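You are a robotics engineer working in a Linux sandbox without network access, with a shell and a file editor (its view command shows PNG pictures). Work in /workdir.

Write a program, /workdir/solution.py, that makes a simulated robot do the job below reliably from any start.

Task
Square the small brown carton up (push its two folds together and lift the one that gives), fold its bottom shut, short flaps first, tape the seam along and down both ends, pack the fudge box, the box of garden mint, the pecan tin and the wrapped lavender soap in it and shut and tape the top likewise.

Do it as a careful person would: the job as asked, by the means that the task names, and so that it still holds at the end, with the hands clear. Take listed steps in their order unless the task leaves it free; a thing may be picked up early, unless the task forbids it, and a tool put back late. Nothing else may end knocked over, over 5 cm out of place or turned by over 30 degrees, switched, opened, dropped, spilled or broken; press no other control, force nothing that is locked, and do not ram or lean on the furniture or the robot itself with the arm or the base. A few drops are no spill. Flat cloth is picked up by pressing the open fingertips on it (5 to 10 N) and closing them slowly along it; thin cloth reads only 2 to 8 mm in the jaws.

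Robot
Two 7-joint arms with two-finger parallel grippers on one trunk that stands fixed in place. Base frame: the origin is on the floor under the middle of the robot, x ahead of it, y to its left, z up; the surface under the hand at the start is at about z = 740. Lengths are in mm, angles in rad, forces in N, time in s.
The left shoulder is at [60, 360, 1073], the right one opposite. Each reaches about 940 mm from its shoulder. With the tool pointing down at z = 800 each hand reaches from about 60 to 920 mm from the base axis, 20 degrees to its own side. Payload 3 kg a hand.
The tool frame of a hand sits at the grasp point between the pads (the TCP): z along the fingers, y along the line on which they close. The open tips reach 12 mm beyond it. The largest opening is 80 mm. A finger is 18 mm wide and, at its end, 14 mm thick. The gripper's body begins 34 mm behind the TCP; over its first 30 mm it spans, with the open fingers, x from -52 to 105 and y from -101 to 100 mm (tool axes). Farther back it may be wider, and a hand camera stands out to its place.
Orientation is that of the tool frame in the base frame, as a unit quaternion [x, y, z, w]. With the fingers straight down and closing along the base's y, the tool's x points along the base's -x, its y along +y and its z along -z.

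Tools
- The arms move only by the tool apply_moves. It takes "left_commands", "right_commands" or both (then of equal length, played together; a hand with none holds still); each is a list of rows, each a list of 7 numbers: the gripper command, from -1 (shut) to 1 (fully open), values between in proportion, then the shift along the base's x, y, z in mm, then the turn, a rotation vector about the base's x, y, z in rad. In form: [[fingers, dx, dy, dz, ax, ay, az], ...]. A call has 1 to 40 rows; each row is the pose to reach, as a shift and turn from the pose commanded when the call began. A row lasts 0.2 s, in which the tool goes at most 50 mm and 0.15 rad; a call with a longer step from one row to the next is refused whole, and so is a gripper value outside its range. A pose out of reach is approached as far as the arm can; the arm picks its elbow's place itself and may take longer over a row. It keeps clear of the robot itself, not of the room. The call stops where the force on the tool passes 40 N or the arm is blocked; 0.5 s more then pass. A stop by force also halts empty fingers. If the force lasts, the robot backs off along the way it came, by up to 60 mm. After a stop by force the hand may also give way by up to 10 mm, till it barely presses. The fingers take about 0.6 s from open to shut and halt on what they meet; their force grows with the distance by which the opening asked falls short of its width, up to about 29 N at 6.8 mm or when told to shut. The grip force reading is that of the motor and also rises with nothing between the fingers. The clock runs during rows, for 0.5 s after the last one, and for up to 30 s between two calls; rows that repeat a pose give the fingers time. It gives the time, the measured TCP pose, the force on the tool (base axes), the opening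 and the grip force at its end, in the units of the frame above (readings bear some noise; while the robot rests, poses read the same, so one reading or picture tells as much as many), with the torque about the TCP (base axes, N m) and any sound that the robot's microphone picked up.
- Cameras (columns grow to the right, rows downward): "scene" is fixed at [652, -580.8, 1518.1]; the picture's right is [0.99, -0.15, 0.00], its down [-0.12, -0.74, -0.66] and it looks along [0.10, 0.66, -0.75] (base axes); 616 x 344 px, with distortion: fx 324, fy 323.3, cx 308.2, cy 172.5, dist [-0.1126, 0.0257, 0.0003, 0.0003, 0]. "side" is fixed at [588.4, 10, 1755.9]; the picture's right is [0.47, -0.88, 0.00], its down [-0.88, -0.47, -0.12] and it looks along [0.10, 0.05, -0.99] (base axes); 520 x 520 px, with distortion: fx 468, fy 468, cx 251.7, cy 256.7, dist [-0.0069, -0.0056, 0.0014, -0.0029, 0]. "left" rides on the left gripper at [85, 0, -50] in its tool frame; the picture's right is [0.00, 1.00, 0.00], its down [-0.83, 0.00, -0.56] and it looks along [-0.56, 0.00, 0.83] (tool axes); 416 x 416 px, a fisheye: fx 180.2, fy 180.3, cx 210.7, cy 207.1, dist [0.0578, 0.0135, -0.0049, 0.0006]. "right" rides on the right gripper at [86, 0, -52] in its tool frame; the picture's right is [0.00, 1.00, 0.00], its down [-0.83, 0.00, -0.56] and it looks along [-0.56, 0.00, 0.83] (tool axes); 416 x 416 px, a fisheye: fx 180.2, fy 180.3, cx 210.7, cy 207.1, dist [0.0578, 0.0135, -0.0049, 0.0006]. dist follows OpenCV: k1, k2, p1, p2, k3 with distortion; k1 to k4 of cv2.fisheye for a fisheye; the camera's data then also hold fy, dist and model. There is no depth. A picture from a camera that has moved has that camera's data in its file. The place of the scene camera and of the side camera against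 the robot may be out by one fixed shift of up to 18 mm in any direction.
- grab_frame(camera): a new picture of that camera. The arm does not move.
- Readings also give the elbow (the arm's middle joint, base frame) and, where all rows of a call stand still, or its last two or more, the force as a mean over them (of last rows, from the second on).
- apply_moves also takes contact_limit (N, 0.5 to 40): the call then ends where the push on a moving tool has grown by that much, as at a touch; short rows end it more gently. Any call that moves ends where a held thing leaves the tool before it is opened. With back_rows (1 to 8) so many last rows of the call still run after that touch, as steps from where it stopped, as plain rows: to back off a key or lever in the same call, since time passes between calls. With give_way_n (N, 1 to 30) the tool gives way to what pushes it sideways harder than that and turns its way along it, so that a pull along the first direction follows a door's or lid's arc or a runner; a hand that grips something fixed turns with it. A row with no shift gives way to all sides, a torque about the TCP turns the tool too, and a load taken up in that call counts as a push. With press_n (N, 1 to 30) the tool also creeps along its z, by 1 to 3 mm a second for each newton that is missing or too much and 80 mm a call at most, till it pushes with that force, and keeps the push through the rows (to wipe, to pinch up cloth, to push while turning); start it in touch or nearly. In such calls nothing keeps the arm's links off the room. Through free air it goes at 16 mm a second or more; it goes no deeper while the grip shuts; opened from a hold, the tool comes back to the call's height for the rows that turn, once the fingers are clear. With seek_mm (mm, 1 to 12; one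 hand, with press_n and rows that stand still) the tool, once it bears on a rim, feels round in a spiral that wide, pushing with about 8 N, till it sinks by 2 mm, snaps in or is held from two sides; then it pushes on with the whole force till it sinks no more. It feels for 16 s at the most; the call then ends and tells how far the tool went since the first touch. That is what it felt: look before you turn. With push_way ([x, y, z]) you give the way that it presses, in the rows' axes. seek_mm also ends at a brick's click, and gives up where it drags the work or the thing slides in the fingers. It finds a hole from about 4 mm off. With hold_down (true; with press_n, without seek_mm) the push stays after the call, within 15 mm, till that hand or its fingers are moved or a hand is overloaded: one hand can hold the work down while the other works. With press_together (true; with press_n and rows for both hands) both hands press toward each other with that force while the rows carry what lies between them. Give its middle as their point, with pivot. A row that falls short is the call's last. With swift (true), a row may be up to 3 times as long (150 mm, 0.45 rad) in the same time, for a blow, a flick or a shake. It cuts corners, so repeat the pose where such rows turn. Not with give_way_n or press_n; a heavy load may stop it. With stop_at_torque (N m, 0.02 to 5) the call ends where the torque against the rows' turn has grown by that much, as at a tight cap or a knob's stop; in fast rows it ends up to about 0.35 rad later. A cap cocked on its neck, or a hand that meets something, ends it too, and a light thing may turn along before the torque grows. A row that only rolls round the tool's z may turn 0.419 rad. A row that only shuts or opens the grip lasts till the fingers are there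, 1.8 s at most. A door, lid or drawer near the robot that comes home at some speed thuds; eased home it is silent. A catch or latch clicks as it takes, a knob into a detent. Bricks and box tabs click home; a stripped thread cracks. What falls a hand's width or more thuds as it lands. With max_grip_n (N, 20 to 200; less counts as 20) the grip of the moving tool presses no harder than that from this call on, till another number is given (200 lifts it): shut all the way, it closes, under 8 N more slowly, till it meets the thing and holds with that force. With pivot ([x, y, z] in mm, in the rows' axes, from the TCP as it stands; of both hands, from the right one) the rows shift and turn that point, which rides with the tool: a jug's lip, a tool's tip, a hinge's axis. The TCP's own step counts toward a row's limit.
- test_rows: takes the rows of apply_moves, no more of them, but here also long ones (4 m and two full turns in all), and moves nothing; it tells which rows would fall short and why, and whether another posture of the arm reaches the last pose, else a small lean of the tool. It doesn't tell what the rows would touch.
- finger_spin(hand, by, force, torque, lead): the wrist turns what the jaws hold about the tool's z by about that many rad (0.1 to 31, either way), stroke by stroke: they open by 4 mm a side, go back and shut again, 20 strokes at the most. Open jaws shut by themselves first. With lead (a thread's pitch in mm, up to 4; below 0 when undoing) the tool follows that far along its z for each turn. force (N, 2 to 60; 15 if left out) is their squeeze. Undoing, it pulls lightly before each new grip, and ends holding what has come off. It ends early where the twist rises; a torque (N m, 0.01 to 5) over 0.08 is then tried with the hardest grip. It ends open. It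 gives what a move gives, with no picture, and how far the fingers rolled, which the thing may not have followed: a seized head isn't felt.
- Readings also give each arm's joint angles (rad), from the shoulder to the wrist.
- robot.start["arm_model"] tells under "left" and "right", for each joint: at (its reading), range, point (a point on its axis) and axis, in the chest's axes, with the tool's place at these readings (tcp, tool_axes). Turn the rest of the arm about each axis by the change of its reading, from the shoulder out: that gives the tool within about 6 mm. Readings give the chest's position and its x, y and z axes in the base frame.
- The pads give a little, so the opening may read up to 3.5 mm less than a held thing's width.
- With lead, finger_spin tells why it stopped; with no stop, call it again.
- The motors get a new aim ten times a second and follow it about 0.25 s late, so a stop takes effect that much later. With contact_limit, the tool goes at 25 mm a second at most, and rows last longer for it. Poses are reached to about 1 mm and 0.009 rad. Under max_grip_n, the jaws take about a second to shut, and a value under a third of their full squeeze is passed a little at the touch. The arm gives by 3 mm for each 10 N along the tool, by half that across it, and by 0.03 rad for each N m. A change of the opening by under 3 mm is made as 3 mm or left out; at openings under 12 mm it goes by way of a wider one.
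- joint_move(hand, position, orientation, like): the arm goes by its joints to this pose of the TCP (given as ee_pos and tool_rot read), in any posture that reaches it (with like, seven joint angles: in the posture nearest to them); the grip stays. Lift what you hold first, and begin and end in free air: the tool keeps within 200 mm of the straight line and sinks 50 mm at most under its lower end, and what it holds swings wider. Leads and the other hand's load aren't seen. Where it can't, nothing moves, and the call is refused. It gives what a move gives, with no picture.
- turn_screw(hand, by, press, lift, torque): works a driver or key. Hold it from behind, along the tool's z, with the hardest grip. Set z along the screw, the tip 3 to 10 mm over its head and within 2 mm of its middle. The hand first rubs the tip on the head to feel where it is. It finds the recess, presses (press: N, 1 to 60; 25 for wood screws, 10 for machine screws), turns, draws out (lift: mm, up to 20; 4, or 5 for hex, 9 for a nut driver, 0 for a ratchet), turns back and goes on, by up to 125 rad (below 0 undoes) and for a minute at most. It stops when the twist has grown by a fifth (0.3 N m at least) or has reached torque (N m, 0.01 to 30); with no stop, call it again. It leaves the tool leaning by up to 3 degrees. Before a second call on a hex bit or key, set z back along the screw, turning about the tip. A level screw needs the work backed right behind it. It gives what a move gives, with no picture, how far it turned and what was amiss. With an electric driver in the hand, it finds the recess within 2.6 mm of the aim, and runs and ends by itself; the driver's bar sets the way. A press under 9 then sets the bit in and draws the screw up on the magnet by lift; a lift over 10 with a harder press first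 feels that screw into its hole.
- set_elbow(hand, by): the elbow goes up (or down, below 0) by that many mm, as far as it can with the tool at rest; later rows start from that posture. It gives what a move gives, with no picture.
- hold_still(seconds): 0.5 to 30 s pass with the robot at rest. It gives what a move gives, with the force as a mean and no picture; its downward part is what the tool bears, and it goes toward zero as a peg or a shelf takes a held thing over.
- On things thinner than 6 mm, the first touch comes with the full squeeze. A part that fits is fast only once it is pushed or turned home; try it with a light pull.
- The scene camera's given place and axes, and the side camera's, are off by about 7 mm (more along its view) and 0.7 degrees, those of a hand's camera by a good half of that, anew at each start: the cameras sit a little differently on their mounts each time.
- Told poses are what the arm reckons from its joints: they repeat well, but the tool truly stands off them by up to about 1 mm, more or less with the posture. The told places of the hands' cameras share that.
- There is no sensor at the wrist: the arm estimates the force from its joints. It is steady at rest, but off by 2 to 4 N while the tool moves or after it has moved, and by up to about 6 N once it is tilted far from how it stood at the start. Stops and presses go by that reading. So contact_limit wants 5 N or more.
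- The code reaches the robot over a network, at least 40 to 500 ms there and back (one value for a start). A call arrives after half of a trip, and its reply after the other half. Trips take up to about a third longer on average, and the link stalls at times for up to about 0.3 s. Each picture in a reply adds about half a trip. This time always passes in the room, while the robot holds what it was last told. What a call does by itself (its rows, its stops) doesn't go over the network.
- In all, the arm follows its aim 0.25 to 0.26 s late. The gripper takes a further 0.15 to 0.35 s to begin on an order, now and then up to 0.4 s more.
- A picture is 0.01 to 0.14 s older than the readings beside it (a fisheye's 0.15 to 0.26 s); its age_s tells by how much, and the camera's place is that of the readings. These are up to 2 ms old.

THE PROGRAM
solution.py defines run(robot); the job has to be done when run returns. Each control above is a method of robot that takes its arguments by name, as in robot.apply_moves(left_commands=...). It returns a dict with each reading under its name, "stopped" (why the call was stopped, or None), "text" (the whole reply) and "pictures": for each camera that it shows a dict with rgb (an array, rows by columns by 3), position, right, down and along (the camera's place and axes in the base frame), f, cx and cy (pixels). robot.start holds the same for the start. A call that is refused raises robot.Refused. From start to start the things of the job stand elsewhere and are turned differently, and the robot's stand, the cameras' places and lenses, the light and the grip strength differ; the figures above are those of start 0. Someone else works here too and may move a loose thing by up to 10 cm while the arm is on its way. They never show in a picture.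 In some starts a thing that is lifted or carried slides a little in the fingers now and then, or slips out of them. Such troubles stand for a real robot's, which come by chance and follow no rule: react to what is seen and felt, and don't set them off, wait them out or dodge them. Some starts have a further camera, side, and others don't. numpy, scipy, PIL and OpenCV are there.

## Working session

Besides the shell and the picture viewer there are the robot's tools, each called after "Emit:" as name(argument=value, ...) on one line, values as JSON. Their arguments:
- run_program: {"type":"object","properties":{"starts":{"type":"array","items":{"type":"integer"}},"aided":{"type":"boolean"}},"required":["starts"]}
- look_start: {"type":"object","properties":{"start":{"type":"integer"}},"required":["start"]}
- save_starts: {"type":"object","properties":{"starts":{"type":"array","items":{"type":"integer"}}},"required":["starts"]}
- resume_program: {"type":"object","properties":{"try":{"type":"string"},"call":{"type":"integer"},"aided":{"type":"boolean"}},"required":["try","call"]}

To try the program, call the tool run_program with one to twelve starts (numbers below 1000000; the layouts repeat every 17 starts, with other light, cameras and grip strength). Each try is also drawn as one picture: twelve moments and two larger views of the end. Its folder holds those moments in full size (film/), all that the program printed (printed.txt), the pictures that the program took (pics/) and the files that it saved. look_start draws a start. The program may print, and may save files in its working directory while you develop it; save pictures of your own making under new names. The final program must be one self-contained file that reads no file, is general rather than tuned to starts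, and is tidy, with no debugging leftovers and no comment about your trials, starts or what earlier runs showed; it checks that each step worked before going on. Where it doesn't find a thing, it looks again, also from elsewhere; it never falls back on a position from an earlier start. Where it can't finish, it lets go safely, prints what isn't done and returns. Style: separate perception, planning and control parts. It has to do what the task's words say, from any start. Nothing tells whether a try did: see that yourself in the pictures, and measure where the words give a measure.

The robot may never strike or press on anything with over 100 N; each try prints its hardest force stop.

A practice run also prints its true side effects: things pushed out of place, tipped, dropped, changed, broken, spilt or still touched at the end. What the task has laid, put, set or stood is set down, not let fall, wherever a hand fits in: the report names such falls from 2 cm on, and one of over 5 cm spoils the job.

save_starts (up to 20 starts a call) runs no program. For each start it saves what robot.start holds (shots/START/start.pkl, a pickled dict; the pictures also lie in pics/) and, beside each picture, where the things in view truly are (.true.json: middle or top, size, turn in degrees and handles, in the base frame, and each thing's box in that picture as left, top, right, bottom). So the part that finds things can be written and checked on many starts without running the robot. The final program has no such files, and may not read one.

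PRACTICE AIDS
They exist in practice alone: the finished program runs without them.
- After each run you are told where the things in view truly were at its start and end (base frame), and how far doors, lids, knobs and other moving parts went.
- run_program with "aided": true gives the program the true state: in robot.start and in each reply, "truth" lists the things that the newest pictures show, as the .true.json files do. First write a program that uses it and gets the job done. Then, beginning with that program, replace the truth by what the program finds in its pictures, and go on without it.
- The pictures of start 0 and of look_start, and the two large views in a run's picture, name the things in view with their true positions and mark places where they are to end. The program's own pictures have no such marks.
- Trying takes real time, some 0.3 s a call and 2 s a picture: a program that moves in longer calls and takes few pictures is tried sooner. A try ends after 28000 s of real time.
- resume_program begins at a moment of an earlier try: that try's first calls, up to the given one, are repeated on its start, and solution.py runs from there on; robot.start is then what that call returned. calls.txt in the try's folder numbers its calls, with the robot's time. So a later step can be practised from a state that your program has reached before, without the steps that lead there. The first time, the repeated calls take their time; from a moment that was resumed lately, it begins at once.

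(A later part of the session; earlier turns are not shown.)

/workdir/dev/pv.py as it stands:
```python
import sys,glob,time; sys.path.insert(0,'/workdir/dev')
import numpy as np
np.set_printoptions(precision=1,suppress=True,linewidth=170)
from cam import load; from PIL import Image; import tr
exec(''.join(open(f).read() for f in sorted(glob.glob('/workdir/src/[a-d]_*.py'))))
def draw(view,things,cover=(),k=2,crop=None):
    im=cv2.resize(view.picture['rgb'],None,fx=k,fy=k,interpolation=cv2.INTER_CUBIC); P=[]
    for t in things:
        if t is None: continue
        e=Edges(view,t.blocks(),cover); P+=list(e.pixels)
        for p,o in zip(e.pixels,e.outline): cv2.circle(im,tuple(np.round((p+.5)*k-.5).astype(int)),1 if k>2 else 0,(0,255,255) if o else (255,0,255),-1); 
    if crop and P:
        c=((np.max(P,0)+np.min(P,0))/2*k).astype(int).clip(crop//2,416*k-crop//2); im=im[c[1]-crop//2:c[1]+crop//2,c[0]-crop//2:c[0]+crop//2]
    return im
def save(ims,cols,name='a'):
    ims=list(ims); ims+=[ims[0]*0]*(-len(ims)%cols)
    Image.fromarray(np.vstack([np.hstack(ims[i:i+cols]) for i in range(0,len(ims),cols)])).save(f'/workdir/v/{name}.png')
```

```bash
cd /workdir; cat src/f_job.py
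```

```text
# ======================================================================================
# The job
# ======================================================================================

CARRYING = 985.0
FAR_DOWN, NEAR_DOWN = 44.0, 47.0


def raised(poses, by):
    return [pose.shifted(Z * by) for pose in poses]


class Job:
    def __init__(self, robot):
        self.arms = Arms(robot)
        self.cameras = {}
        self.table = self.carton = self.gun = None
        self.items = {}

    def steps(self):
        return [('finding the things', self.survey),
                ('squaring the carton', self.square),
                ('standing the carton up', self.stand_up),
                ('folding the bottom shut', self.fold_shut),
                ('taping the bottom', self.tape),
                ('turning the carton over', self.turn_over),
                ('opening the top', self.open_top),
                *[(f'packing the {each.kind.name}', partial(self.pack, each)) for each in PACKINGS],
                ('folding the top shut', self.fold_shut),
                ('taping the top', self.tape)]

    # ---- looking, trying again and letting go

    def view(self, hand):
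        picture = self.arms.picture(hand)
        if hand not in self.cameras:
            self.cameras[hand] = Camera(picture)
        return View(picture, self.cameras[hand])

    def view_from(self, hand, pose):
        self.arms.travel(**{hand: pose})
        return self.view(hand)

    def views_from(self, poses):
        self.arms.travel(*poses)
        return [self.view(hand) for hand in HANDS]

    def look(self, *others, loose=range(4)):
        """Finds the carton anew: where it should be, or else as it was or may have become."""
        for side in (110, 140, 85):
            views = self.views_from(watching_poses(self.carton, side))
            found = find_carton(views, [self.carton, *others], loose)
            if found:
                self.carton = found
                for hand in HANDS:
                    self.arms.unwind(hand)
                return
        raise Trouble('the carton is not to be seen')

    def seek(self, name, hand, find):
        """Looks for a thing from high up, from one place after another."""
        for shift in SURVEY_SHIFTS:
            pose = surveying(hand, shift)
            found = find([self.view_from(hand, pose)], pose.p + X * 60, (260, 260))
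            if found:
                return found
        raise Trouble(f'the {name} is not to be seen')

    def locate(self, name, hand, find, thing, close_looks):
        """Finds a thing from close by; where it is gone from its last place, seeks it first."""
        for _ in range(3):
            poses = close_looks(thing)
            self.arms.travel(**{hand: within_reach(hand, poses[0].at_height(CARRYING + 50))})
            views = [self.view_from(hand, pose) for pose in poses]
            found = find(views, place_of(thing), (120, 120))
            if found and math.dist(place_of(found)[:2], place_of(thing)[:2]) < 40:
                return found
            thing = found or self.seek(name, hand, find)
        raise Trouble(f'the {name} is not to be seen from close by')

    def attempt(self, act):
        try:
            act()
        except Trouble as trouble:
            print(f'Starting the step anew: {trouble}.')
            self.withdraw()

    def until(self, done, act, tries=3, loose=range(4)):
        """Does something to the carton and looks at it, until it is as wanted."""
        for _ in range(tries):
            if done():
                return
            before = self.carton
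            self.attempt(act)
            self.look(before, loose=loose)
        if not done():
            raise Trouble('the carton does not come out as it should')

    @contextmanager
    def squeezing(self):
        """Parts the hands if anything goes wrong while the carton is between them."""
        try:
            yield
        except Trouble:
            left, right = map(self.arms.aim.get, HANDS)
            apart = unit(at_height(left.p - right.p, 0)) * 60
            self.arms.move(left.shifted(apart + Z * 25), right.shifted(Z * 25 - apart),
                           step=15, may_stop=True)
            raise

    def withdraw(self):
        """Sets down what the hands hold, opens them a little and draws them back and up."""
        arms = self.arms
        for hand in filter(arms.holds, HANDS):
            arms.move_one(hand, arms.aim[hand].at_height(TABLE + 20), contact_limit=8, may_stop=True)
        poses = [arms.measured(hand) for hand in HANDS]
        poses = [pose.opened(min(80, pose.grip + 14)) for pose in poses]
        arms.move(*poses, may_stop=True)
        poses = [pose.shifted(-pose.R[:, 2] * 40) for pose in poses]
        arms.move(*poses, step=15, may_stop=True)
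        arms.move(*[within_reach(hand, pose.at_height(max(pose.p[2], 1050)))
                    for hand, pose in zip(HANDS, poses)], step=25, may_stop=True)

    def make_room_for(self, hand):
        other = HANDS[hand == 'left']
        self.arms.travel(**{other: parked(other)})

    # ---- finding the things

    def survey(self):
        views = self.find_carton_and_calibrate()
        self.gun = (find_gun(views[1:], (700, -420), (200, 200))
                    or self.seek('tape gun', 'right', find_gun))
        for kind in KINDS:
            self.items[kind] = (find_item(kind, views[:1], (680, 220), (220, 220))
                                or self.seek(kind.name, 'left', partial(find_item, kind)))
        self.table = Table(views, self.carton, tray_under(self.items.values()))

    def find_carton_and_calibrate(self):
        for shift in SURVEY_SHIFTS:
            self.cameras = {}
            views = self.views_from([surveying(hand, shift) for hand in HANDS])
            carton = find_flat_carton(views)
            if carton:
                close = [view for poses in calibration_poses(carton) for view in self.views_from(poses)]
                self.carton = calibrate(views + close, carton)
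                if all(agreement([view], self.carton) > 0.5 for view in views + close):
                    return views
        raise Trouble('the flat carton is not to be seen')

    # ---- squaring and standing up

    def square(self):
        self.until(lambda: self.carton.corner > 75, self.place_or_push, 8, ())

    def place_or_push(self):
        flat = with_corner(self.carton, 2)
        goal = squaring_place(self.table, flat, 1 + self.carton.corner / 5)
        if goal == flat:
            self.push_folds()
        else:
            self.drag(flat, goal)

    def drag(self, carton, goal):
        arms = self.arms
        way = sliding_way(self.table, carton, goal)
        way = way[np.abs(way[:, 2] - way[0, 2]) <= 60]
        pairs = dragging(carton, way)
        down = flattening(carton, pairs[0], self.carton.corner)
        arms.move_pairs([raised(down[0], 120), raised(down[0], 15)])
        arms.move_pairs(down, step=5.5)
        arms.move_pairs([flattening(carton.moved(*place), pair, 2)[0]
                         for place, pair in zip(way, pairs)], step=10, turn=0.05)
        self.carton = carton.moved(*way[-1, :2], wrap(way[-1, 2]))
        arms.move(*raised(pairs[-1], 130))

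    def push_folds(self):
        arms, corner = self.arms, self.carton.corner
        plan = Squaring(self.carton)
        arms.move(*raised(plan.both(corner, -20), 120))
        arms.move(*plan.both(corner, -10), step=20)
        self.carton = plan.squared
        with self.squeezing():
            if corner < 20:
                self.break_creases(plan)
            self.open_tube(plan, max(corner, 25))
        self.overbend(plan)

    def break_creases(self, plan):
        """Pushes the folds together while one is lifted, then lets the tube sink partway back."""
        arms = self.arms
        arms.move(*plan.both(2, 14), step=3)
        corners = (*range(4, 21, 2), *range(23, 81, 3))
        squeezes = np.interp(corners, (6, 12, 20, 30, 40, 55), (14, 11, 6, 3, 2, 1))
        arms.move_pairs(list(map(plan.both, corners, squeezes)))
        arms.move_pairs([plan.both(corner, -3) for corner in range(76, 19, -4)])

    def open_tube(self, plan, first):
        """Opens the tube to a right angle with the right hand over its fold, and holds it down."""
        arms = self.arms
        arms.move(right=[arms.aim['right'].shifted(plan.u * 8 + Z * 40), plan.clawing(first, 10, 30)])
        arms.move(right=plan.clawing(first, 10, 3), step=15)
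        corners = np.arange(88, first - 1, -3)[::-1]
        squeezes = np.interp(corners, (20, 40, 55), (4, 2, 1))
        arms.move_pairs([(plan.pushing(corner, squeeze), plan.clawing(corner, -squeeze - corner / 22.5, 1))
                         for corner, squeeze in zip(corners, squeezes)])
        for _ in range(2):
            arms.move(plan.pushing(88, -20), plan.clawing(88, -5, -10), step=1.2, may_stop=True)
        arms.move(left=plan.pushing(88, -30))
        if arms.force('right')[2] < 8:
            raise Trouble('the tube sank back')
        arms.move(left=plan.pushing(88, -50).shifted(Z * 160), step=30)

    def overbend(self, plan):
        """Leans the tube well past square, so that it springs back to square."""
        arms = self.arms
        arms.move(right=list(map(plan.overbending, (100, 110, 120, 130, 136), (-10, -10, -8, -6, -6))),
                  step=6)
        arms.move(right=[plan.overbending(corner, 1).shifted(plan.u * 5)
                         for corner in (125, 110, 95, 85)], step=6)
        arms.move(right=arms.aim['right'].shifted(Z * 90 + plan.u * 10))

    def stand_up(self):
        def pull_square():
            goal = working_place(self.table, self.carton, ACROSS, 150)
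            self.move_by_flap('right', LEFT_SIDE, self.carton.u, *squaring_slide(self.carton, goal))
        self.until(lambda: self.carton.stance != LYING, self.tip_up)
        self.until(lambda: self.carton.corner > 74, pull_square)

    def tip_up(self):
        arms, carton = self.arms, self.carton
        pinch, way = standing_up(carton)
        standing = replace(carton, stance=ON_FLAPS)
        goal = working_place(self.table, standing, ACROSS, 150)
        ready = pinch.shifted(-carton.v * 50).opened(50)
        self.make_room_for('right')
        arms.swing('right', ready.shifted(Z * 160), HAND_FORWARD_JOINTS)
        arms.move(right=ready)
        arms.move(right=pinch.opened(50), step=20)
        self.pinch('right')
        arms.move(right=way + carrying(way[-1], standing, *squaring_slide(standing, goal)))
        self.carton = goal
        self.let_flap_go('right')

    def pinch(self, hand):
        self.arms.set_grip(hand, 0, max_grip_n=200)
        if not 0.5 < self.arms.width(hand) < 8:
            raise Trouble('no flap is between the fingers')

    def let_flap_go(self, hand):
        pose = self.arms.aim[hand].opened(50)
        self.arms.move_one(hand, pose)
        self.arms.move_one(hand, pose.shifted(Z * 90))

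    # ---- folding

    def fold_shut(self):
        self.carton = self.carton.facing(-90)
        self.until(lambda: min(self.carton.flaps[k] for k in SHORT_FLAPS) > 78, self.fold_short_flaps)
        goal = working_place(self.table, self.carton, ALONG, 205)
        self.until(lambda: is_at(self.carton, goal) and self.carton.flaps[RIGHT_SIDE] > -15,
                   lambda: self.move_by_flap('right', RIGHT_SIDE, self.carton.u, goal),
                   loose=LONG_FLAPS)
        self.until(lambda: self.carton.flaps[LEFT_SIDE] > -15,
                   lambda: self.move_by_flap('left', LEFT_SIDE, -self.carton.u), loose=LONG_FLAPS)
        self.until(lambda: min(self.carton.flaps[k] for k in LONG_FLAPS) > 22, self.fold_long_flaps,
                   loose=LONG_FLAPS)

    def fold_short_flaps(self):
        """Bends both short flaps far into the carton, so that they spring back to about level."""
        arms, carton = self.arms, self.carton
        first = min(0, *(carton.flaps[k] for k in SHORT_FLAPS))
        ready = on_short_flaps(carton, first, 15)
        arms.move_pairs([raised(ready, 80), ready])
        arms.move_pairs([on_short_flaps(carton, angle)
                         for angle in (*np.arange(first, 90, 6), *np.linspace(90, 158, 14))])
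        arms.wait(10)
        back = [on_short_flaps(carton, angle, 2, 36) for angle in np.linspace(158, 70, 7)]
        arms.move_pairs([*back, raised(back[-1], 130)])
        self.carton = carton.with_flaps(SHORT_FLAPS, 88)

    def move_by_flap(self, hand, flap, camera_way, *stations):
        """Pinches a flap and sets it upright, and slides the carton by it through the stations."""
        arms, carton = self.arms, self.carton
        angle = max(carton.flaps[flap], -55)

        def at(angle, out=55):
            return pinching(carton, flap, angle, camera_way, out).shifted(camera_way * (0 if stations else 55))
        self.make_room_for(hand)
        arms.move_one(hand, [at(angle, 130).shifted(Z * 40).opened(76), at(angle, 105).opened(76)])
        arms.move_one(hand, at(angle).opened(76), step=15)
        self.pinch(hand)
        if angle < -12:
            arms.move_one(hand, [at(each) for each in np.arange(angle, 28, 5)] + [at(28)] * 10)
            angle = 28
        way = [at(each) for each in np.linspace(angle, 0, 2 + int(abs(angle) / 5))]
        arms.move_one(hand, way + carrying(way[-1], carton, *stations))
        self.carton = carton.with_flaps([flap], 0).moved(*place_of((carton, *stations)[-1]))
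        self.let_flap_go(hand)

    def fold_long_flaps(self):
        arms, carton = self.arms, self.carton
        first = min(0, *(carton.flaps[k] for k in LONG_FLAPS))
        ready = on_long_flaps(carton, first, 20)
        arms.move_pairs([raised(ready, 80), ready])
        arms.move_pairs([on_long_flaps(carton, angle) for angle in np.linspace(first, 90, 20)])
        arms.wait(5)
        back = [on_long_flaps(carton, angle, 3) for angle in np.linspace(85, 20, 12)]
        arms.move_pairs([*back, raised(back[-1], 90)])
        self.carton = carton.with_flaps(LONG_FLAPS, 38)

    # ---- taping

    def tape(self):
        home = self.find_gun()
        for _ in range(4):
            self.attempt(self.tape_seam)
            self.bring_gun_home(home)
            if self.is_taped():
                return
            self.look(loose=LONG_FLAPS)
        raise Trouble('the tape does not lie along the seam and down both ends')

    def is_taped(self):
        views = self.views_from(tape_watching_poses(self.carton))
        shut = fit_carton(views, self.carton.with_flaps(LONG_FLAPS, 90), ())
        if min(tape_shares(views, shut)) < 0.7:
            return False
        self.carton = shut
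        self.look(loose=())
        return True

    def tape_seam(self):
        arms = self.arms
        hold = holding_shut(self.carton)
        arms.move(left=[hold.shifted(Z * 110), hold.shifted(Z * 60)])
        arms.move(left=hold.shifted(-Z * 6), step=8)
        self.take_gun()
        try:
            self.lay_tape(hold)
        except Trouble:
            if arms.holds('right'):
                high = [arms.aim['right'], gun_raising(self.gun)[-1]]
                arms.move(right=[pose.at_height(self.carton.top[2] + 220) for pose in high],
                          step=20, may_stop=True)
                self.put_gun_back()
            raise
        self.put_gun_back()

    def lay_tape(self, hold):
        """Up the far end, along the seam and down the near end; drawing away cuts the tape."""
        arms, carton = self.arms, self.carton
        at, through = partial(taping, carton), partial(taping_way, carton)
        ready = at(142, -FAR_DOWN, 108)
        arms.move(right=[ready.shifted(-carton.v * 130), ready, at(128, -FAR_DOWN, 108)])
        far = self.press_tape_on(lambda along: at(along, -FAR_DOWN, 108), range(108, 95, -3))
        arms.move(right=through((far, -FAR_DOWN, 108), (far - 1, -8, 108), (far - 2, 0, 85),
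                                (98, 4, 55), (80, 6, 55)), step=5)
        steady = steadying(carton)
        arms.move(left=[hold.shifted(Z * 30 - carton.u * 20),
                        steady.shifted(Z * 50 + carton.v * 60 - carton.u * 70), steady.shifted(Z * 15)])
        arms.move(left=steady.shifted(-Z * 8), step=5)
        arms.move(right=[at(0, 7, 55), at(-95, 7, 55)], step=6)
        arms.move(right=through((-95, 7, 55), (-108, 8, 55), (-121, 7, 30), (-123, -12, -20)), step=8)
        near = self.press_tape_on(lambda along: at(along, -12, -20), range(-117, -101, 3))
        arms.move(right=at(near, -NEAR_DOWN, -20), step=3)
        arms.move(right=through((near, -NEAR_DOWN, -20), (-135, -NEAR_DOWN, -10),
                                (-160, -NEAR_DOWN, 25), (-220, -40, 45)), step=12)
        arms.move(steady.shifted(Z * 110 + carton.v * 60), at(-170, -40, 50).shifted(-carton.v * 150))

    def press_tape_on(self, pose_at, places):
        """Brings the roller closer to a wall until the tape is heard to take; gives that place."""
        for place in places:
            self.arms.move(right=[pose_at(place)] * 2, step=3)
            if 'rip' in self.arms.heard or np.linalg.norm(self.arms.force('right')[:2]) > 14:
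                break
        return place

    def find_gun(self):
        self.gun = self.locate('tape gun', 'right', find_gun, self.gun, gun_close_looks)
        return self.gun

    def grip_gun(self):
        arms = self.arms
        grip = gun_raising(self.find_gun())[0]
        arms.move(right=grip.shifted(Z * 70).opened(44))
        arms.move(right=grip.opened(44), step=20)
        arms.set_grip('right', 0, max_grip_n=200)
        if abs(arms.width('right') - GUN_HANDLE) > 4:
            raise Trouble("the gun's handle is not between the fingers")

    def let_gun_go(self):
        pose = self.arms.aim['right'].opened(44)
        self.arms.move(right=pose)
        self.arms.move(right=[pose.shifted(Z * 120), pose.opened(80).at_height(1080)])

    def take_gun(self):
        self.grip_gun()
        self.arms.move(right=gun_raising(self.gun))

    def bring_gun_home(self, home):
        """If the gun has come to lie elsewhere, slides it back to its place."""
        def slide():
            self.grip_gun()
            self.arms.move(right=carrying(self.arms.aim['right'], self.gun.facing(60, 360), home))
            self.gun = home
            self.let_gun_go()
        self.make_room_for('right')
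        for _ in range(3):
            if is_at(self.find_gun(), home):
                return
            self.attempt(slide)
        raise Trouble('the tape gun does not get back to its place')

    def put_gun_back(self):
        self.arms.move(right=gun_raising(self.gun)[::-1])
        self.let_gun_go()

    # ---- turning over and opening

    def turn_over(self):
        self.until(lambda: self.carton.stance == UPRIGHT, self.roll_over)

    def roll_over(self):
        arms = self.arms
        plan = Rolling(self.carton)
        arms.move(*plan.hands(plan.start + Z * 150, 0, 50))
        while self.carton.stance != UPRIGHT:
            plan = Rolling(self.carton)
            down = plan.after.centre + Z
            arms.move(*plan.hands(plan.start, 0, 20))
            with self.squeezing():
                arms.move(*plan.hands(plan.start, 0, -5), step=8)
                arms.move_pairs(plan.way(-5), step=15)
                arms.move(*plan.hands(down, 90, -5), step=10)
            arms.move(*plan.hands(down, 90, 20), step=8)
            self.carton = plan.after
        arms.move(*plan.hands(down + Z * 200, 90, 60))

    def open_top(self):
        self.until(lambda: max(self.carton.flaps[k] for k in LONG_FLAPS) < -55, self.spread_long_flaps)
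        goal = packing_place(self.table, self.carton, self.items)
        self.until(lambda: is_at(self.carton, goal),
                   lambda: self.move_by_flap('right', FAR_END, -self.carton.v, goal))

    def spread_long_flaps(self):
        arms, carton = self.arms, self.carton
        first = max(carton.flaps[k] for k in LONG_FLAPS)
        ready = inside_long_flaps(carton, first, 10)
        arms.move(*raised(ready, 70))
        arms.move(*ready, step=15)
        arms.move_pairs([inside_long_flaps(carton, angle) for angle in np.linspace(first, -125, 26)])
        arms.wait(3)
        back = [inside_long_flaps(carton, angle, 4) for angle in range(-115, -44, 10)]
        arms.move_pairs([*back, raised(back[-1], 90)])
        self.carton = carton.with_flaps(LONG_FLAPS, -70)

    # ---- packing

    def pack(self, packing):
        for _ in range(4):
            self.attempt(partial(self.bring, packing))
            self.look()
            if self.is_packed(packing):
                return
        raise Trouble('it does not get into the carton')

    def is_packed(self, packing):
        self.make_room_for('left')
        item = packing.packed(self.carton)
        for side in (10, -40):
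            view = self.view_from('left', looking('left', item.point(0, 0, item.foot), 90 + side, 30, 300))
            if find_item(item.kind, [view], place_of(item), (24, 24), self.carton.blocks(), item.foot):
                return True
        return False

    def bring(self, packing):
        arms = self.arms
        self.make_room_for('left')
        grip = self.pick_up(packing)
        try:
            self.put_in(packing)
        except Trouble:
            if arms.holds('left'):
                arms.move(left=[arms.aim['left'].at_height(CARRYING), grip.at_height(CARRYING),
                                grip.shifted(Z * 20)], step=30, may_stop=True)
            raise

    def pick_up(self, packing):
        arms, kind = self.arms, packing.kind
        self.items[kind] = self.locate(kind.name, 'left', partial(find_item, kind), self.items[kind],
                                       partial(packing.close_looks, self.carton))
        aimed = packing.grip(self.items[kind], self.carton)
        for aside in (0, 3.5, -3.5):
            grip = aimed.shifted(aimed.R[:, 1] * aside)
            arms.move(left=grip.shifted(Z * 25))
            if arms.move(left=grip, contact_limit=8, may_stop=True):
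                break
        else:
            raise Trouble(f'the fingers do not get past the {kind.name}')
        arms.set_grip('left', 0, max_grip_n=20)
        if not -6 < arms.width('left') - packing.span < 3:
            raise Trouble(f'the {kind.name} is not between the fingers')
        grip = grip.opened(0)
        arms.move(left=grip.shifted(Z * 30), step=15)
        return grip

    def put_in(self, packing):
        arms = self.arms
        release = packing.release(self.carton)
        arms.move(left=within_reach('left', arms.aim['left'].at_height(CARRYING)))
        arms.travel(left=release.at_height(CARRYING))
        arms.move(left=release.at_height(900), step=15)
        arms.move(left=release, step=8)
        release = release.opened(min(80, packing.span + 14))
        arms.move(left=release)
        arms.move(left=release.shifted(Z * 30), step=10)
        arms.move(left=release.at_height(CARRYING), step=25)


def run(robot):
    job = Job(robot)
    steps = job.steps()
    for k, (name, step) in enumerate(steps):
        try:
            step()
        except (Trouble, robot.Refused) as trouble:
            print(f'Stopped while {name}: {trouble}.')
            print('Not done: ' + ', '.join(name for name, _ in steps[k:]) + '.')
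            job.withdraw()
            return
    print('The carton is packed and taped.')
```

```bash
cd /workdir; grep -v '^\.\.\.\.' runs/082_start8/printed.txt | tail -40 | cut -c1-260; echo; sed -n 100,125p runs/082_start8/calls.txt | cut -c1-220; cat dev/mk.py; cat dev/x.py
```

```text
  edge 456.0 ying(626,-177,-88) c2 F[0, 0, 0, 0] [ 2.3  7.1 -5.1  0.1 -0.3 -0.2] [0.5 1.5 5.  0.1 0.2 0.2]
== 1 squaring the carton #12 t14
  look #19 t30 ying(648,-170,-94) c2 F[0, 0, 0, 0] a0.88 | true ying(649,-170,-94) c2 F[0, 0, 0, 0] 0.6s
    #23 break_creases:1503 F[-1 29  7][ -2 -27   0] w0.0,0.0 
  look #38 t87 ying(648,-186,-93) c81 F[0, 0, -1, 0] a0.83 | true ying(648,-185,-94) c81 F[0, 0, 0, 0] 0.5s
== 2 standing the carton up #39 t91
    #41 jm tip_up right [0.8, -0.1, -0.8, 2.2, 0.4, 0.9, -1.4] -> [ 0.6 -0.3  0.1  2.8 -2.2  1.2  1.1] 
  look #50 t114 laps(622,-108,-90) c79 F[0, 2, 0, 1] a0.80 | true laps(621,-107,-90) c79 F[0, 0, 0, 0] 1.1s
== 3 folding the bottom shut #51 t117
  look #58 t144 laps(620,-108,-86) c87 F[100, 99, -2, -1] a0.68 | true laps(620,-108,-86) c87 F[101, 100, -2, -2] 1.0s
  look #68 t163 laps(620,-137,-20) c87 F[100, 99, -2, 0] a0.86 | true laps(619,-134,-20) c87 F[94, 94, -1, 0] 1.4s
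  look #75 t183 laps(619,-138,-20) c88 F[100, 99, 49, 49] a0.80 | true laps(619,-137,-20) c87 F[90, 91, 50, 50] 0.8s
== 4 taping the bottom #75 t183
  gun #80 (669,-485,-3) a0.64 err [ 4.1 -3.4  0.2] ('', [740.0, 798.0], 0)
  gun #87 (669,-486,-3) a0.59 err [ 4.1 -3.6  0.2] ('', [740.0, 798.0], 0)
    #90 tape gun in hand [-29.3  17.6  -1.7] w22.1 
    YAW line 5 [-1.1  2.3  0.2] [-0. -0. 13.] [ 3. -2. -3.]
    #93 move:1974 F[-1  1 14][ 8 -3 -3] w78.2,22.8  heard: rip
    #94 move:1974 F[ 1  0 13][ 4 -2  0] w78.5,23.1  heard: rip, rip
    #98 move:1974 F[-3  0 18][ 2 -2  5] w39.8,22.8  heard: rip, rip, rip, rip, rip
    #99 move:1974 F[-3 -1 17][ 0  0 -2] w39.8,22.1  heard: rip
    #101 move:1974 F[ 2 -1 16][-6  2 -4] w39.8,22.1  heard: rip
    YAW line 24 [1.  1.9 0.6] [ 2. -1. 16.] [-6.  2. -4.]
    #102 move:1974 F[ 2 -2 16][-3  2 -2] w39.8,22.1  heard: rip, rip
    #103 move:1974 F[ 1 -1 16][ 1 -1 -3] w39.8,22.1  heard: snap
    #104 move:1974 F[ 0 -1  0][ 1 -2 -4] w39.8,22.1  right hand out of reach, approached as far as the arm can: row 2 (row 2: the arm would meet the robot's body; 
    #105 tape_seam:1655 F[0 0 0][ 1 -1 -2] w39.8,22.1  right hand out of reach, approached as far as the arm can: row 20 (row 20: joint 5, 6 at its end (1 is at the 
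    #106 put_gun_back:1727 F[1 0 0][ 2 -2 -3] w39.8,22.1  right hand out of reach, approached as far as the arm can: row 1 (row 1: joint 5, 6 at its end (1 is at the sh
Starting the step anew: a hand could not reach its place.
    #107 withdraw:1426 F[1 0 0][ 2 -2 -3] w39.8,22.1  right hand out of reach, approached as far as the arm can: row 8 (row 8: joint 2, 5, 6 at its end (1 is at the
    #109 withdraw:1431 F[0 0 1][2 0 1] w54.1,36.0  right hand out of reach, approached as far as the arm can: row 1 (row 1: joint 2, 5, 6 at its end (1 is at the
    #110 withdraw:1432 F[ 0 -1  1][ 2 -1  0] w54.1,36.0  right hand out of reach, approached as far as the arm can: row 1 (row 1: joint 2, 5, 6 at its end (1 is at the
    #112 locate:1384 F[-1  1  2][ 1 -1  1] w79.9,79.6  right hand out of reach, approached as far as the arm can: row 1 (row 1: joint 5, 6 at its end (1 is at the sh
    #113 jm travel right [1.5, -1.7, -1.6, 2.3, 2.9, -0.6, -2.2] -> [ 0.5  0.5 -0.9  1.7  0.4  1.2 -0.4] 
  gun #117 (646,-370,146) a0.31 err [ -4.8  22.  -18. ] ('', [676.0, 903.0], 90)
  gun #122 None err None ([651.0, -392.0, 789.0], [676.0, 903.0], 90)
  gun #124 None err None ([651.0, -392.0, 789.0], [676.0, 903.0], 90)
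  gun #126 None err None ([651.0, -392.0, 789.0], [676.0, 903.0], 90)
  gun #128 None err None ([651.0, -392.0, 789.0], [676.0, 903.0], 90)
FAILED the tape gun is not to be seen

100 251.1 s apply_moves
101 252.4 s apply_moves
102 255.5 s apply_moves
103 260.4 s apply_moves
104 262.3 s apply_moves
105 267.0 s apply_moves
106 267.8 s apply_moves
107 273.4 s apply_moves
108 274.8 s apply_moves
109 275.6 s apply_moves
110 276.4 s apply_moves
111 280.1 s apply_moves
112 281.4 s apply_moves
113 286.1 s joint_move
114 287.9 s apply_moves
115 288.0 s grab_frame
116 289.9 s apply_moves
117 290.0 s grab_frame
118 296.1 s apply_moves
119 298.0 s apply_moves
120 298.1 s grab_frame
121 300.0 s apply_moves
122 300.1 s grab_frame
123 303.9 s apply_moves
124 304.0 s grab_frame
125 305.9 s apply_moves
"""mk.py [last=N] [truth=1] [from=RUN:CALL] [loud=N] [extra=file] | final"""
import sys,glob,pickle,base64
a=dict(x.split('=') for x in sys.argv[1:] if '=' in x)
src=''.join(open(f).read() for f in sorted(glob.glob('/workdir/src/[a-z]_*.py')))
if 'final' not in sys.argv:
    state=None; first=0; call=0
    if 'from' in a:
        r,call=a['from'].split(':'); S=pickle.load(open(glob.glob(f'/workdir/runs/{r}*/states.pkl')[0],'rb')); call=int(call); first,s=S[call]; state=base64.b64encode(pickle.dumps(s)).decode()
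    src+="\nUSE_TRUTH=%s; FIRST=%s; LAST=%s; LOUD=%s; CALL0=%d\nSTATE=%r\n"%(a.get('truth',0),a.get('first',first),a.get('last',99),a.get('loud',22),call,state)+open('/workdir/dev/hook.py').read()
    if 'extra' in a: src+=open(a['extra']).read()
compile(src,'s','exec'); open('/workdir/solution.py','w').write(src)

_lay=Job.lay_tape
def lay_tape(self,hold):
    mv=self.arms.move; c0=self.carton; last=[None]
    def move(*a,**k):
        o=mv(*a,**k); T={t['name']:t for t in self.arms.reading.get('truth') or []}; c=true_carton(T,c0)
        if c:
            d=vec((c.centre-c0.centre)@c0.u,(c.centre-c0.centre)@c0.v,c.heading-c0.heading)
            if last[0] is None or np.abs(d-last[0]).max()>1.2: print('    YAW line',sys._getframe(1).f_lineno-_lay.__code__.co_firstlineno,d,self.arms.force('left').round(),self.arms.force('right').round()); last[0]=d
        return o
    self.arms.move=move
    try: _lay(self,hold)
    finally: self.arms.move=mv
Job.lay_tape=lay_tape
```

```bash
cd /workdir; cat dev/hook.py; grep -h "out of reach" runs/082_*/printed.txt | cut -c1-420 | head -30
```

```text
# ---------------- development only
import pickle, base64, os, sys, time
np.set_printoptions(precision=1, suppress=True, linewidth=200)
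N_ = 'small brown carton'
def box_fit(T):
    th=None
    for n in ('left','right','back'):
        if N_+' %s wall'%n in T: th=T[N_+' %s wall'%n]['now']; th=180-th if n=='back' else th
    if th is None: th=DEV.get('th',90)
    DEV['th']=th
    e=vec(cos(th),0,sin(th)); n=vec(sin(th),0,-cos(th))
    mid={'front':-75*e-1.75*Z,'back':75*e+1.75*Z,'left':vec(-105,0,0)-1.75*n,'right':vec(105,0,0)+1.75*n}
    A=[];B=[]
    for s,m in mid.items():
        k=N_ if s=='front' else N_+' %s wall'%s
        if k in T: A.append(m); B.append(T[k]['centre'])
        for end,sg in (('bottom',-1),('top',1)):
            k=N_+' %s %s flap'%(s,end)
            if k in T: A.append(m+vec(0,sg*(50.5 if s in('front','back') else 47),0)); B.append(T[k]['pivot'])
    A=np.array(A,float);B=np.array(B,float)
    if len(A)<3: return None
    Q=Rotation.align_vectors(B-B.mean(0),A-A.mean(0))[0].as_matrix()
    return B.mean(0)-Q@A.mean(0),Q,th
def true_carton(T,like):
    b=box_fit(T)
    if b is None: return None
    c,Q,th=b
    if abs(Q[2,2])>.7: st=LYING; hd=heading_of(Q[:,0])
    elif abs(Q[2,0])>.7: st=ON_END; hd=heading_of(-Q[:,1])
    else: st=ON_FLAPS if c[2]>830 else UPRIGHT; hd=heading_of(Q[:,0]); th=th if Q[2,1]<0 else 180-th
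    k=replace(like,x=c[0],y=c[1],heading=like.heading+wrap(hd-like.heading,180),stance=st,corner=th); F=list(k.flaps)
    for i in range(4):
        for n,t in T.items():
            if n.endswith(' flap') and np.linalg.norm(vec(*t['pivot'])-k.hinge(i)[0])<25: F[i]=t['now']
    return replace(k,flaps=tuple(F))
def say(c): return '%s(%.0f,%.0f,%.0f) c%.0f F%s'%(c.stance[-4:],c.x,c.y,c.heading,c.corner,[round(a) for a in c.flaps]) if c else 'None'
DEV={'T':{},'n':0,'log':[],'use_truth':USE_TRUTH}
def in_hand(o,n):
    T={t['name']:t for t in o.get('truth') or []}
    for h,names in (('right',['blue tape gun']),('left',[k.name for k in KINDS])):
        w=o[h+'_gripper_width']; p=vec(*o[h+'_ee_pos']); R=Rotation.from_quat(o[h+'_tool_rot']).as_matrix()
        if o[h+'_grip_force']<8 or w<12: DEV.pop('held'+h,0); continue
        near=[T[k] for k in names if k in T and np.linalg.norm(vec(*T[k]['centre'])-p)<70]
        if not near: continue
        t=min(near,key=lambda t:np.linalg.norm(vec(*t['centre'])-p)); q=R.T@(vec(*t['centre'])-p); old=DEV.get('held'+h)
        if old is None or np.linalg.norm(q-old)>2.5: print('    #%d %s in hand'%(n,t['name'][-8:]),q,'w%.1f'%w,'SLID' if old is not None else ''); DEV['held'+h]=q
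class Spy:
    def __init__(s,r): s.r=r; s.start=r.start; s.Refused=r.Refused; s.n=CALL0; s.note(r.start)
    def note(s,o):
        for t in o.get('truth') or []: DEV['T'][t['name']]=t
        DEV['time']=o.get('time_s',DEV.get('time'))
    def __getattr__(s,name):
        def f(**k):
            s.n+=1; DEV['n']=s.n
            o=getattr(s.r,name)(**k)
            if name=='grab_frame': s.note(o)
            else: DEV['time']=o['time_s']
            if name=='joint_move' and sys._getframe(2).f_code.co_name!='unwind': print('    #%d jm'%s.n,sys._getframe(2).f_code.co_name,k['hand'],DEV.get('q',{}).get(k['hand']),'->',np.round(o[k['hand']+'_joint angles'],1),o['stopped'] or '')
            if name!='grab_frame': DEV['q']={h:np.round(o[h+'_joint angles'],1).tolist() for h in HANDS}
            if name=='apply_moves':
                in_hand(o,s.n)
                fr=sys._getframe(1)
                while fr and type(fr.f_locals.get('self')).__name__!='Job': fr=fr.f_back
                where='%s:%d'%(fr.f_code.co_name,fr.f_lineno) if fr else ''
                ex=[l[:110] for l in o['text'].split('\n') if 'heard' in l or 'reach' in l or 'short' in l or 'itself' in l]
                F=[np.linalg.norm(o[h+'_ft_force']) for h in HANDS]
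                if o['stopped'] or ex or max(F)>LOUD: print('    #%d %s F%s%s w%.1f,%.1f'%(s.n,where,np.round(o['left_ft_force']).astype(int),np.round(o['right_ft_force']).astype(int),o['left_gripper_width'],o['right_gripper_width']),(o['stopped'] or '')[:90],*ex)
            return o
        return f
_find=find_carton
def find_carton(views,guesses,loose):
    t0=time.time(); c=_find(views,guesses,loose); T=DEV['T']; tc=true_carton(T,c or guesses[0]) if T else None
    DEV['log'].append(dict(pics=[v.picture for v in views],guesses=[dict(g.__dict__) for g in guesses],loose=list(loose),truth=tc and dict(tc.__dict__),n=DEV['n'],cams=[(v.camera.balance,v.camera.mount) for v in views],T=dict(T)))
    print('  look #%d t%.0f %s a%.2f'%(DEV['n'],DEV['time'],say(c),agreement(views,c) if c else 0),'| true',say(tc),'%.1fs'%(time.time()-t0))
    return tc if DEV['use_truth'] and tc else c
def _watch(name):
    f=globals()[name]
    def g(*a,**k):
        o=f(*a,**k); it=name=='find_item'; views=a[1] if it else a[0]; t=DEV['T'].get(a[0].name if it else 'blue tape gun')
        print('  %s #%d'%(a[0].name[-8:] if it else 'gun',DEV['n']),o and '(%.0f,%.0f,%.0f) a%.2f'%(o.x,o.y,o.heading,agreement(views,o,a[4] if len(a)>4 else ())),'err',t and o and vec(o.x-t['centre'][0],o.y-t['centre'][1],wrap(o.heading-t['yaw'],90)),t and (t['centre'] if not o else '',t['foot_top_z'],t['tilt']))
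        DEV['log'].append(dict(pics=[v.picture for v in views],what=name,kind=it and a[0].name,n=DEV['n'],cams=[(v.camera.balance,v.camera.mount) for v in views],T=dict(DEV['T'])))
        return o
    globals()[name]=g
_watch('find_item'); _watch('find_gun')
_tape=tape_shares
def tape_shares(views,c):
    o=_tape(views,c); print('  TAPE #%d'%DEV['n'],np.round(o,2).tolist(),say(c),'a%.2f'%agreement(views,c))
    DEV['log'].append(dict(pics=[v.picture for v in views],what='tape',carton=dict(c.__dict__),n=DEV['n'],cams=[(v.camera.balance,v.camera.mount) for v in views],T=dict(DEV['T'])))
    return o
_views=Job.views_from
def views_from(self,poses): DEV['T']={k:v for k,v in DEV['T'].items() if not k.startswith(N_)}; return _views(self,poses)
Job.views_from=views_from
def state_of(job):
    d=lambda t: t and dict(t.__dict__)
    return dict(carton=d(job.carton),gun=d(job.gun),table=d(job.table),cams={h:d(c) for h,c in job.cameras.items()},items={k.name:i and (i.x,i.y,i.heading,i.foot) for k,i in job.items.items()},aim={h:tuple(p) for h,p in job.arms.aim.items()},
      extra={k:v for k,v in job.__dict__.items() if isinstance(v,(int,float,bool))})
def restore(job,s):
    def mk(cls,d): o=object.__new__(cls); o.__dict__.update(d); return o
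    job.carton=Carton(**s['carton']); job.gun=Gun(**s['gun']); job.table=mk(Table,s['table']); job.cameras={h:mk(Camera,d) for h,d in s['cams'].items()}
    job.items={k:Item(*s['items'][k.name][:3],k,s['items'][k.name][3]) for k in KINDS}; job.arms.aim={h:Pose(*p) for h,p in s['aim'].items()}; job.__dict__.update(s['extra'])
def run(robot):
    job=Job(Spy(robot)); steps=job.steps(); states={}; cur=[0]
    if STATE: restore(job,pickle.loads(base64.b64decode(STATE)))
    _look=Job.look
    def look(self,*a,**k):
        _look(self,*a,**k); states[DEV['n']]=(cur[0],state_of(job))
    Job.look=look
    try:
        for k,(name,step) in enumerate(steps):
            if FIRST<=k<=LAST:
                cur[0]=k; print('== %d %s #%d t%.0f'%(k,name,DEV['n'],DEV['time']))
                if k: states[DEV['n']]=(k,state_of(job))
                step()
                if k==0: print('  edge',job.table.edge,say(job.carton),*[c.mount for c in job.cameras.values()])
        states[DEV['n']]=(LAST+1,state_of(job)); print('== end #%d t%.0f'%(DEV['n'],DEV['time']))
    except (Trouble,robot.Refused) as e:
        print('FAILED',e); job.withdraw()
    finally:
        print('.'*3000)
        pickle.dump(states,open('states.pkl','wb')); pickle.dump(DEV['log'],open('looks.pkl','wb'))
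    #106 move:1974 F[1 1 0][-2  0 -3] w39.8,22.1  right hand out of reach, approached as far as the arm can: row 2 (row 2: the arm would meet the robot's body; 
    #347 move:1974 F[ 1 -1  0][-1  0 -3] w39.8,22.1  right hand out of reach, approached as far as the arm can: row 4 (row 4: joint 4 at its end (1 is at the shoul
    #348 tape_seam:1655 F[ 1  1 -1][-2  1 -2] w39.8,22.1  right hand out of reach, approached as far as the arm can: row 3 (row 3: the arm would meet the robot's body; 
    #349 put_gun_back:1727 F[1 1 0][-1  1 -2] w39.8,22.1  right hand out of reach, approached as far as the arm can: row 5 (row 5: joint 2, 5, 6 at its end (1 is at the
    #350 withdraw:1426 F[1 1 0][ 0  1 -2] w39.8,22.1  right hand out of reach, approached as far as the arm can: row 3 (row 3: joint 2, 5, 6 at its end (1 is at the
    #352 withdraw:1431 F[2 0 0][-1  2  1] w53.8,35.9  right hand out of reach, approached as far as the arm can: row 2 (row 2: joint 2, 5, 6 at its end (1 is at the
    #353 withdraw:1432 F[1 2 2][-1  0  2] w53.8,35.9  right hand out of reach, approached as far as the arm can: row 2 (row 2: joint 2, 5, 6 at its end (1 is at the
    #355 locate:1384 F[1 2 0][-1  0  3] w79.8,80.1  right hand out of reach, approached as far as the arm can: row 1 (row 1: joint 5, 6 at its end (1 is at the sh
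    #149 move:1974 F[0 1 0][ 0 -2 -4] w39.6,22.0  right hand out of reach, approached as far as the arm can: row 2 (row 2: the arm would meet the robot's body; 
    #116 move:1974 F[0 1 2][ 0  0 -2] w39.6,22.1  right hand out of reach, approached as far as the arm can: row 2 (row 2: the arm would meet the robot's body; 
    #117 tape_seam:1655 F[-1  1  2][ 0  0 -3] w39.6,22.1  right hand out of reach, approached as far as the arm can: row 19 (row 19: joint 5, 6 at its end (1 is at the 
    #118 put_gun_back:1727 F[-1  1  1][ 2  0 -3] w39.6,22.1  right hand out of reach, approached as far as the arm can: row 1 (row 1: joint 5, 6 at its end (1 is at the sh
    #119 withdraw:1426 F[0 1 2][ 2  2 -2] w39.6,22.1  right hand out of reach, approached as far as the arm can: row 8 (row 8: joint 2, 5, 6 at its end (1 is at the
    #121 withdraw:1431 F[-2  2  2][1 1 2] w53.5,36.0  right hand out of reach, approached as far as the arm can: row 1 (row 1: joint 2, 5, 6 at its end (1 is at the
    #122 withdraw:1432 F[-1  0  0][0 2 1] w53.5,36.0  right hand out of reach, approached as far as the arm can: row 1 (row 1: joint 2, 5, 6 at its end (1 is at the
    #124 locate:1384 F[-1 -1 -1][0 0 1] w79.6,79.8  right hand out of reach, approached as far as the arm can: row 1 (row 1: joint 5, 6 at its end (1 is at the sh
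    #118 move:1974 F[ 0 -2 -1][ 1  5 -5] w39.6,22.0  right hand out of reach, approached as far as the arm can: row 4 (row 4: the arm would meet the robot's body; 
    #104 move:1974 F[ 0 -1  0][ 1 -2 -4] w39.8,22.1  right hand out of reach, approached as far as the arm can: row 2 (row 2: the arm would meet the robot's body; 
    #105 tape_seam:1655 F[0 0 0][ 1 -1 -2] w39.8,22.1  right hand out of reach, approached as far as the arm can: row 20 (row 20: joint 5, 6 at its end (1 is at the 
    #106 put_gun_back:1727 F[1 0 0][ 2 -2 -3] w39.8,22.1  right hand out of reach, approached as far as the arm can: row 1 (row 1: joint 5, 6 at its end (1 is at the sh
    #107 withdraw:1426 F[1 0 0][ 2 -2 -3] w39.8,22.1  right hand out of reach, approached as far as the arm can: row 8 (row 8: joint 2, 5, 6 at its end (1 is at the
    #109 withdraw:1431 F[0 0 1][2 0 1] w54.1,36.0  right hand out of reach, approached as far as the arm can: row 1 (row 1: joint 2, 5, 6 at its end (1 is at the
    #110 withdraw:1432 F[ 0 -1  1][ 2 -1  0] w54.1,36.0  right hand out of reach, approached as far as the arm can: row 1 (row 1: joint 2, 5, 6 at its end (1 is at the
    #112 locate:1384 F[-1  1  2][ 1 -1  1] w79.9,79.6  right hand out of reach, approached as far as the arm can: row 1 (row 1: joint 5, 6 at its end (1 is at the sh
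```

```bash
cd /workdir; cat dev/ik.py; echo ------; cat dev/e17.py; echo -----; cat dev/reach.py; echo ----; cat dev/lk.py; cat dev/x_chunk.py; ls dev
```

```text
import pickle, numpy as np, math, sys
sys.path.insert(0,'/workdir/dev')
from lib0 import *
from scipy.optimize import least_squares
S=pickle.load(open('/workdir/shots/8/start.pkl','rb')); M=S['arm_model']; CH=np.array([0,0,1073.])
def rod(a,t):
    K=np.array([[0,-a[2],a[1]],[a[2],0,-a[0]],[-a[1],a[0],0]]); return np.eye(3)+math.sin(t)*K+(1-math.cos(t))*K@K
def fk(h,q):
    m=M[h]; R=np.eye(3); t=np.zeros(3); P=[];A=[]
    for i in range(7):
        a=unit(m['axis'][i]); p=np.array(m['point'][i]); P.append(R@p+t+CH); A.append(R@a)
        r=rod(a,q[i]-m['at'][i]); t=t+R@(p-r@p); R=R@r
    return R@np.array(m['tcp'])+t+CH,R@np.array(m['tool_axes']).T,np.array(P),np.array(A)
def step(h,q,p,R,it=30):
    rg=np.array(M[h]['range']); q=np.array(q,float); mid=rg.mean(1); half=(rg[:,1]-rg[:,0])/2
    for _ in range(it):
        a,B,P,A=fk(h,q); e=np.r_[(p-a)/300,Rot.from_matrix(R@B.T).as_rotvec()]
        J=np.vstack([np.cross(A,a-P).T/300,A.T]); z=(q-mid)/half
        w=np.clip(1-np.abs(z)**8,0.02,1); Jw=J*w
        Ji=(w[:,None]*Jw.T)@np.linalg.inv(Jw@Jw.T+1e-4*np.eye(6))
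        dq=Ji@e+(np.eye(7)-Ji@J)@(-0.08*z**3*half)
        q=np.clip(q+dq*min(1,0.2/(np.abs(dq).max()+1e-9)),rg[:,0],rg[:,1])
    a,B,P,A=fk(h,q)
    return q,np.linalg.norm(p-a),np.degrees(np.linalg.norm(Rot.from_matrix(R@B.T).as_rotvec())),P
def follow(h,poses,q=None,quiet=False,n=12):
    q=M[h]['at'] if q is None else q; out=[]
    for p,R in [x[:2] for x in poses]:
        p0,R0=fk(h,q)[:2]; rv=Rot.from_matrix(R@R0.T).as_rotvec()
        for k in range(1,n+1): q,e,ea,P=step(h,q,p0+(p-p0)*k/n,Rot.from_rotvec(rv*k/n).as_matrix()@R0,5 if k<n else 30)
        rg=np.array(M[h]['range']); mg=np.minimum(q-rg[:,0],rg[:,1]-q)
        out.append((e,ea,mg.min(),int(mg.argmin())+1))
        if not quiet: print(h,np.round(p),'err %.0f %.0f'%(e,ea),'q',np.round(q,2).tolist(),'margin %.2f j%d'%(mg.min(),mg.argmin()+1),'elbow',np.round(P[3]),'wrist',np.round(P[5]))
    return q,out
------
from pv import *
import ik
from scipy.optimize import least_squares
rng=np.random.default_rng(0)
def sols(h,pose,n=60):
    rg=np.array(ik.M[h]['range']); out=[]
    for _ in range(n):
        q=rg[:,0]+rng.random(7)*(rg[:,1]-rg[:,0]); q,e,ea,P=ik.step(h,q,pose.p,pose.R,60)
        if e<1 and ea<.5:
            mg=np.minimum(q-rg[:,0],rg[:,1]-q)
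            if not any(np.abs(q-o[1]).max()<.5 for o in out): out.append((mg.min(),q,P[3]))
    return sorted(out,key=lambda o:-o[0])
np.set_printoptions(precision=2,suppress=True,linewidth=200)
for name,c in (('12',Carton(700,-207,-92,corner=81)),('5',Carton(652,-72,-93,corner=80))):
  p,way=standing_up(c)
  for flip in (0,180):
    print(name,flip)
    f=lambda a:a._replace(R=a.R@about(Z,flip))
    for m,q,el in sols('right',f(p))[:5]:
        _,o=ik.follow('right',[f(w) for w in way[2::3]],q,True,4)
        print('  %.2f'%m,q,el.round(),'way err %.0f margin %.2f j%d'%(max(x[0] for x in o),*min((x[2],x[3]) for x in o)))
-----
from pv import *
import pickle
R={s:f'runs/078_start{s}' for s in (0,3,4,6,7,9,10,11,12,13,14,15)}; R.update({1:'runs/073_start1',5:'runs/073_start5',16:'runs/073_start16',2:'runs/072_start2',8:'runs/064_start8'})
def m(h,ps): return min(spare_reach(h,p) for p in ps)
def m2(prs): return '%d/%d'%(m('left',[p[0] for p in prs]),m('right',[p[1] for p in prs]))
P=lambda t:'(%d,%d,%d)'%tuple(place_of(t))
ims=[]
for s,r in sorted(R.items()):
    if len(sys.argv)>1 and str(s) not in sys.argv[1:]: continue
    pics=[load(f'{r}/pics/{f}.png') for f in ('002_left','003_right')]; views=[View(p,Camera(p)) for p in pics]
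    c=find_flat_carton(views)
    if c is None: print(s,'no carton'); continue
    items={k:find_item(k,views[:1],(680,220),(220,220)) for k in KINDS}
    if None in items.values(): print(s,'no item'); continue
    tray=tray_under(items.values()); tb=Table(views,c,tray); g=squaring_place(tb,c,1); w=sliding_way(tb,c,g); gun=find_gun(views[1:],(700,-420),(200,200))
    room=lambda t,pts:tb.room(np.array([t.point(a,b,0) for a,b in pts])).min()
    o='%d e%d %s room %d,%d,%d drag %s'%(s,tb.edge,P(g),room(g,SQUARING_ROOM[:4]),room(g,SQUARING_ROOM[4:]),room(g,FLAT_OUTLINE),m2(dragging(c,w[np.abs(w[:,2]-w[0,2])<=60]))); q=Squaring(g)
    o+=' sq '+m2([q.both(a,5) for a in range(2,81,6)]+[(q.pushing(88,0),q.clawing(25))])
    t=replace(q.squared,corner=85); p,way=standing_up(t); st=replace(t,stance=ON_FLAPS,corner=90); a=working_place(tb,st,-90,150)
    wr=p.p-p.R[:,2]*260-shoulder('right'); o+=' yaw %d'%(heading_of(wr)-heading_of(p.R[:,2]))
    o+=' tip %d'%m('right',way+carrying(way[-1],st,a))+' short '+m2([on_short_flaps(a,x,15*(x==0)) for x in range(0,158,10)])
    b=working_place(tb,st,ALONG,205); u=replace(b,stance=UPRIGHT)
    o+=' '+P(b)+' long '+m2([on_long_flaps(k,x,20*(x==0)) for x in range(0,91,10) for k in (b,u)])+' hold %d'%m('left',[f(k) for f in (holding_shut,steadying) for k in (b,u)])
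    gw=gun_raising(gun); o+=' gun %d,%d'%(m('right',gw[:4]),m('right',gw[4:]))+' tape %d'%m('right',[taping(k,*x) for k in (b,u) for x in ((135,40,108),(128,-58,108),(98,6,55))])
    o+=' spr '+m2([inside_long_flaps(u,x) for x in range(0,-126,-25)]); t0=time.time(); k=packing_place(tb,u,items); t0=time.time()-t0
    pp=pinching(u,FAR_END,0,-u.v); o+='\n     %s %.1fs carry %d'%(P(k),t0,m('right',[pp]+carrying(pp,u,k)))+' raise %d'%m('left',[pinching(u,LEFT_SIDE,x,-u.u).shifted(-u.u*55) for x in (-55,0,28)])
    o+=' put %s'%[int(m('left',[p.release(k),p.release(k).at_height(985)])) for p in PACKINGS]
    o+=' get %s'%[int(m('left',[p.grip(items[p.kind],k)])) for p in PACKINGS]+' clear %s'%[int(clearance(k,p.grip(items[p.kind],k))) for p in PACKINGS]+' short '+m2([on_short_flaps(k,x) for x in range(0,158,10)])
    print(o)
----
from pv import *
import pickle
def views_of(L):
    out=[]
    for p,(b,m) in zip(L['pics'],L['cams']):
        c=Camera(p); c.balance=b; c.mount=m; out.append(View(p,c))
    return out
def looks(run): return pickle.load(open(glob.glob(f'/workdir/runs/{run}*/looks.pkl')[0],'rb'))
def say(c): return '%s(%.0f,%.0f,%.0f) c%.0f F%s'%(c.stance[-4:],c.x,c.y,c.heading,c.corner,[round(a) for a in c.flaps]) if c else 'None'

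_play=Arms._play
def play(self,rows,options):
    fr=sys._getframe(1)
    while fr and type(fr.f_locals.get('self')).__name__!='Job': fr=fr.f_back
    n=max(map(len,rows.values()))
    if not fr or fr.f_code.co_name not in CHUNK or options or n<4: return _play(self,rows,options)
    k=CHUNK[fr.f_code.co_name]
    for i in range(0,n,k):
        f=_play(self,{h:r[i:i+k] for h,r in rows.items()},options)
        T={t['name']:t for t in self.reading.get('truth') or []}; b=box_fit(T)
        print('      L%d r%d'%(fr.f_lineno,i+k),*[np.round(self.force(h)).astype(int) for h in HANDS],*[np.round(self.measured(h).p-self.aim[h].p).astype(int) for h in HANDS],'z%.0f'%self.aim['right'].p[2],b and (np.round(b[0]).astype(int),b[2],round(math.degrees(math.asin(b[1][2,0])))))
        if f: return f
Arms._play=play
br.py
cal.py
cam.py
e1.py
e10.py
e11.py
e12.py
e13.py
e14.py
e15.py
e16.py
e17.py
e18.py
e19.py
e2.py
e20.py
e21.py
e22.py
e23.py
e3.py
e4.py
e5.py
e6.py
e7.py
e8.py
e9.py
hook.py
ik.py
lay.py
lib0.py
lk.py
mk.py
mont.py
pv.py
reach.py
reg.py
rep.sh
sub.py
survey.py
t.py
tr.py
up.py
x.py
x_chunk.py
```

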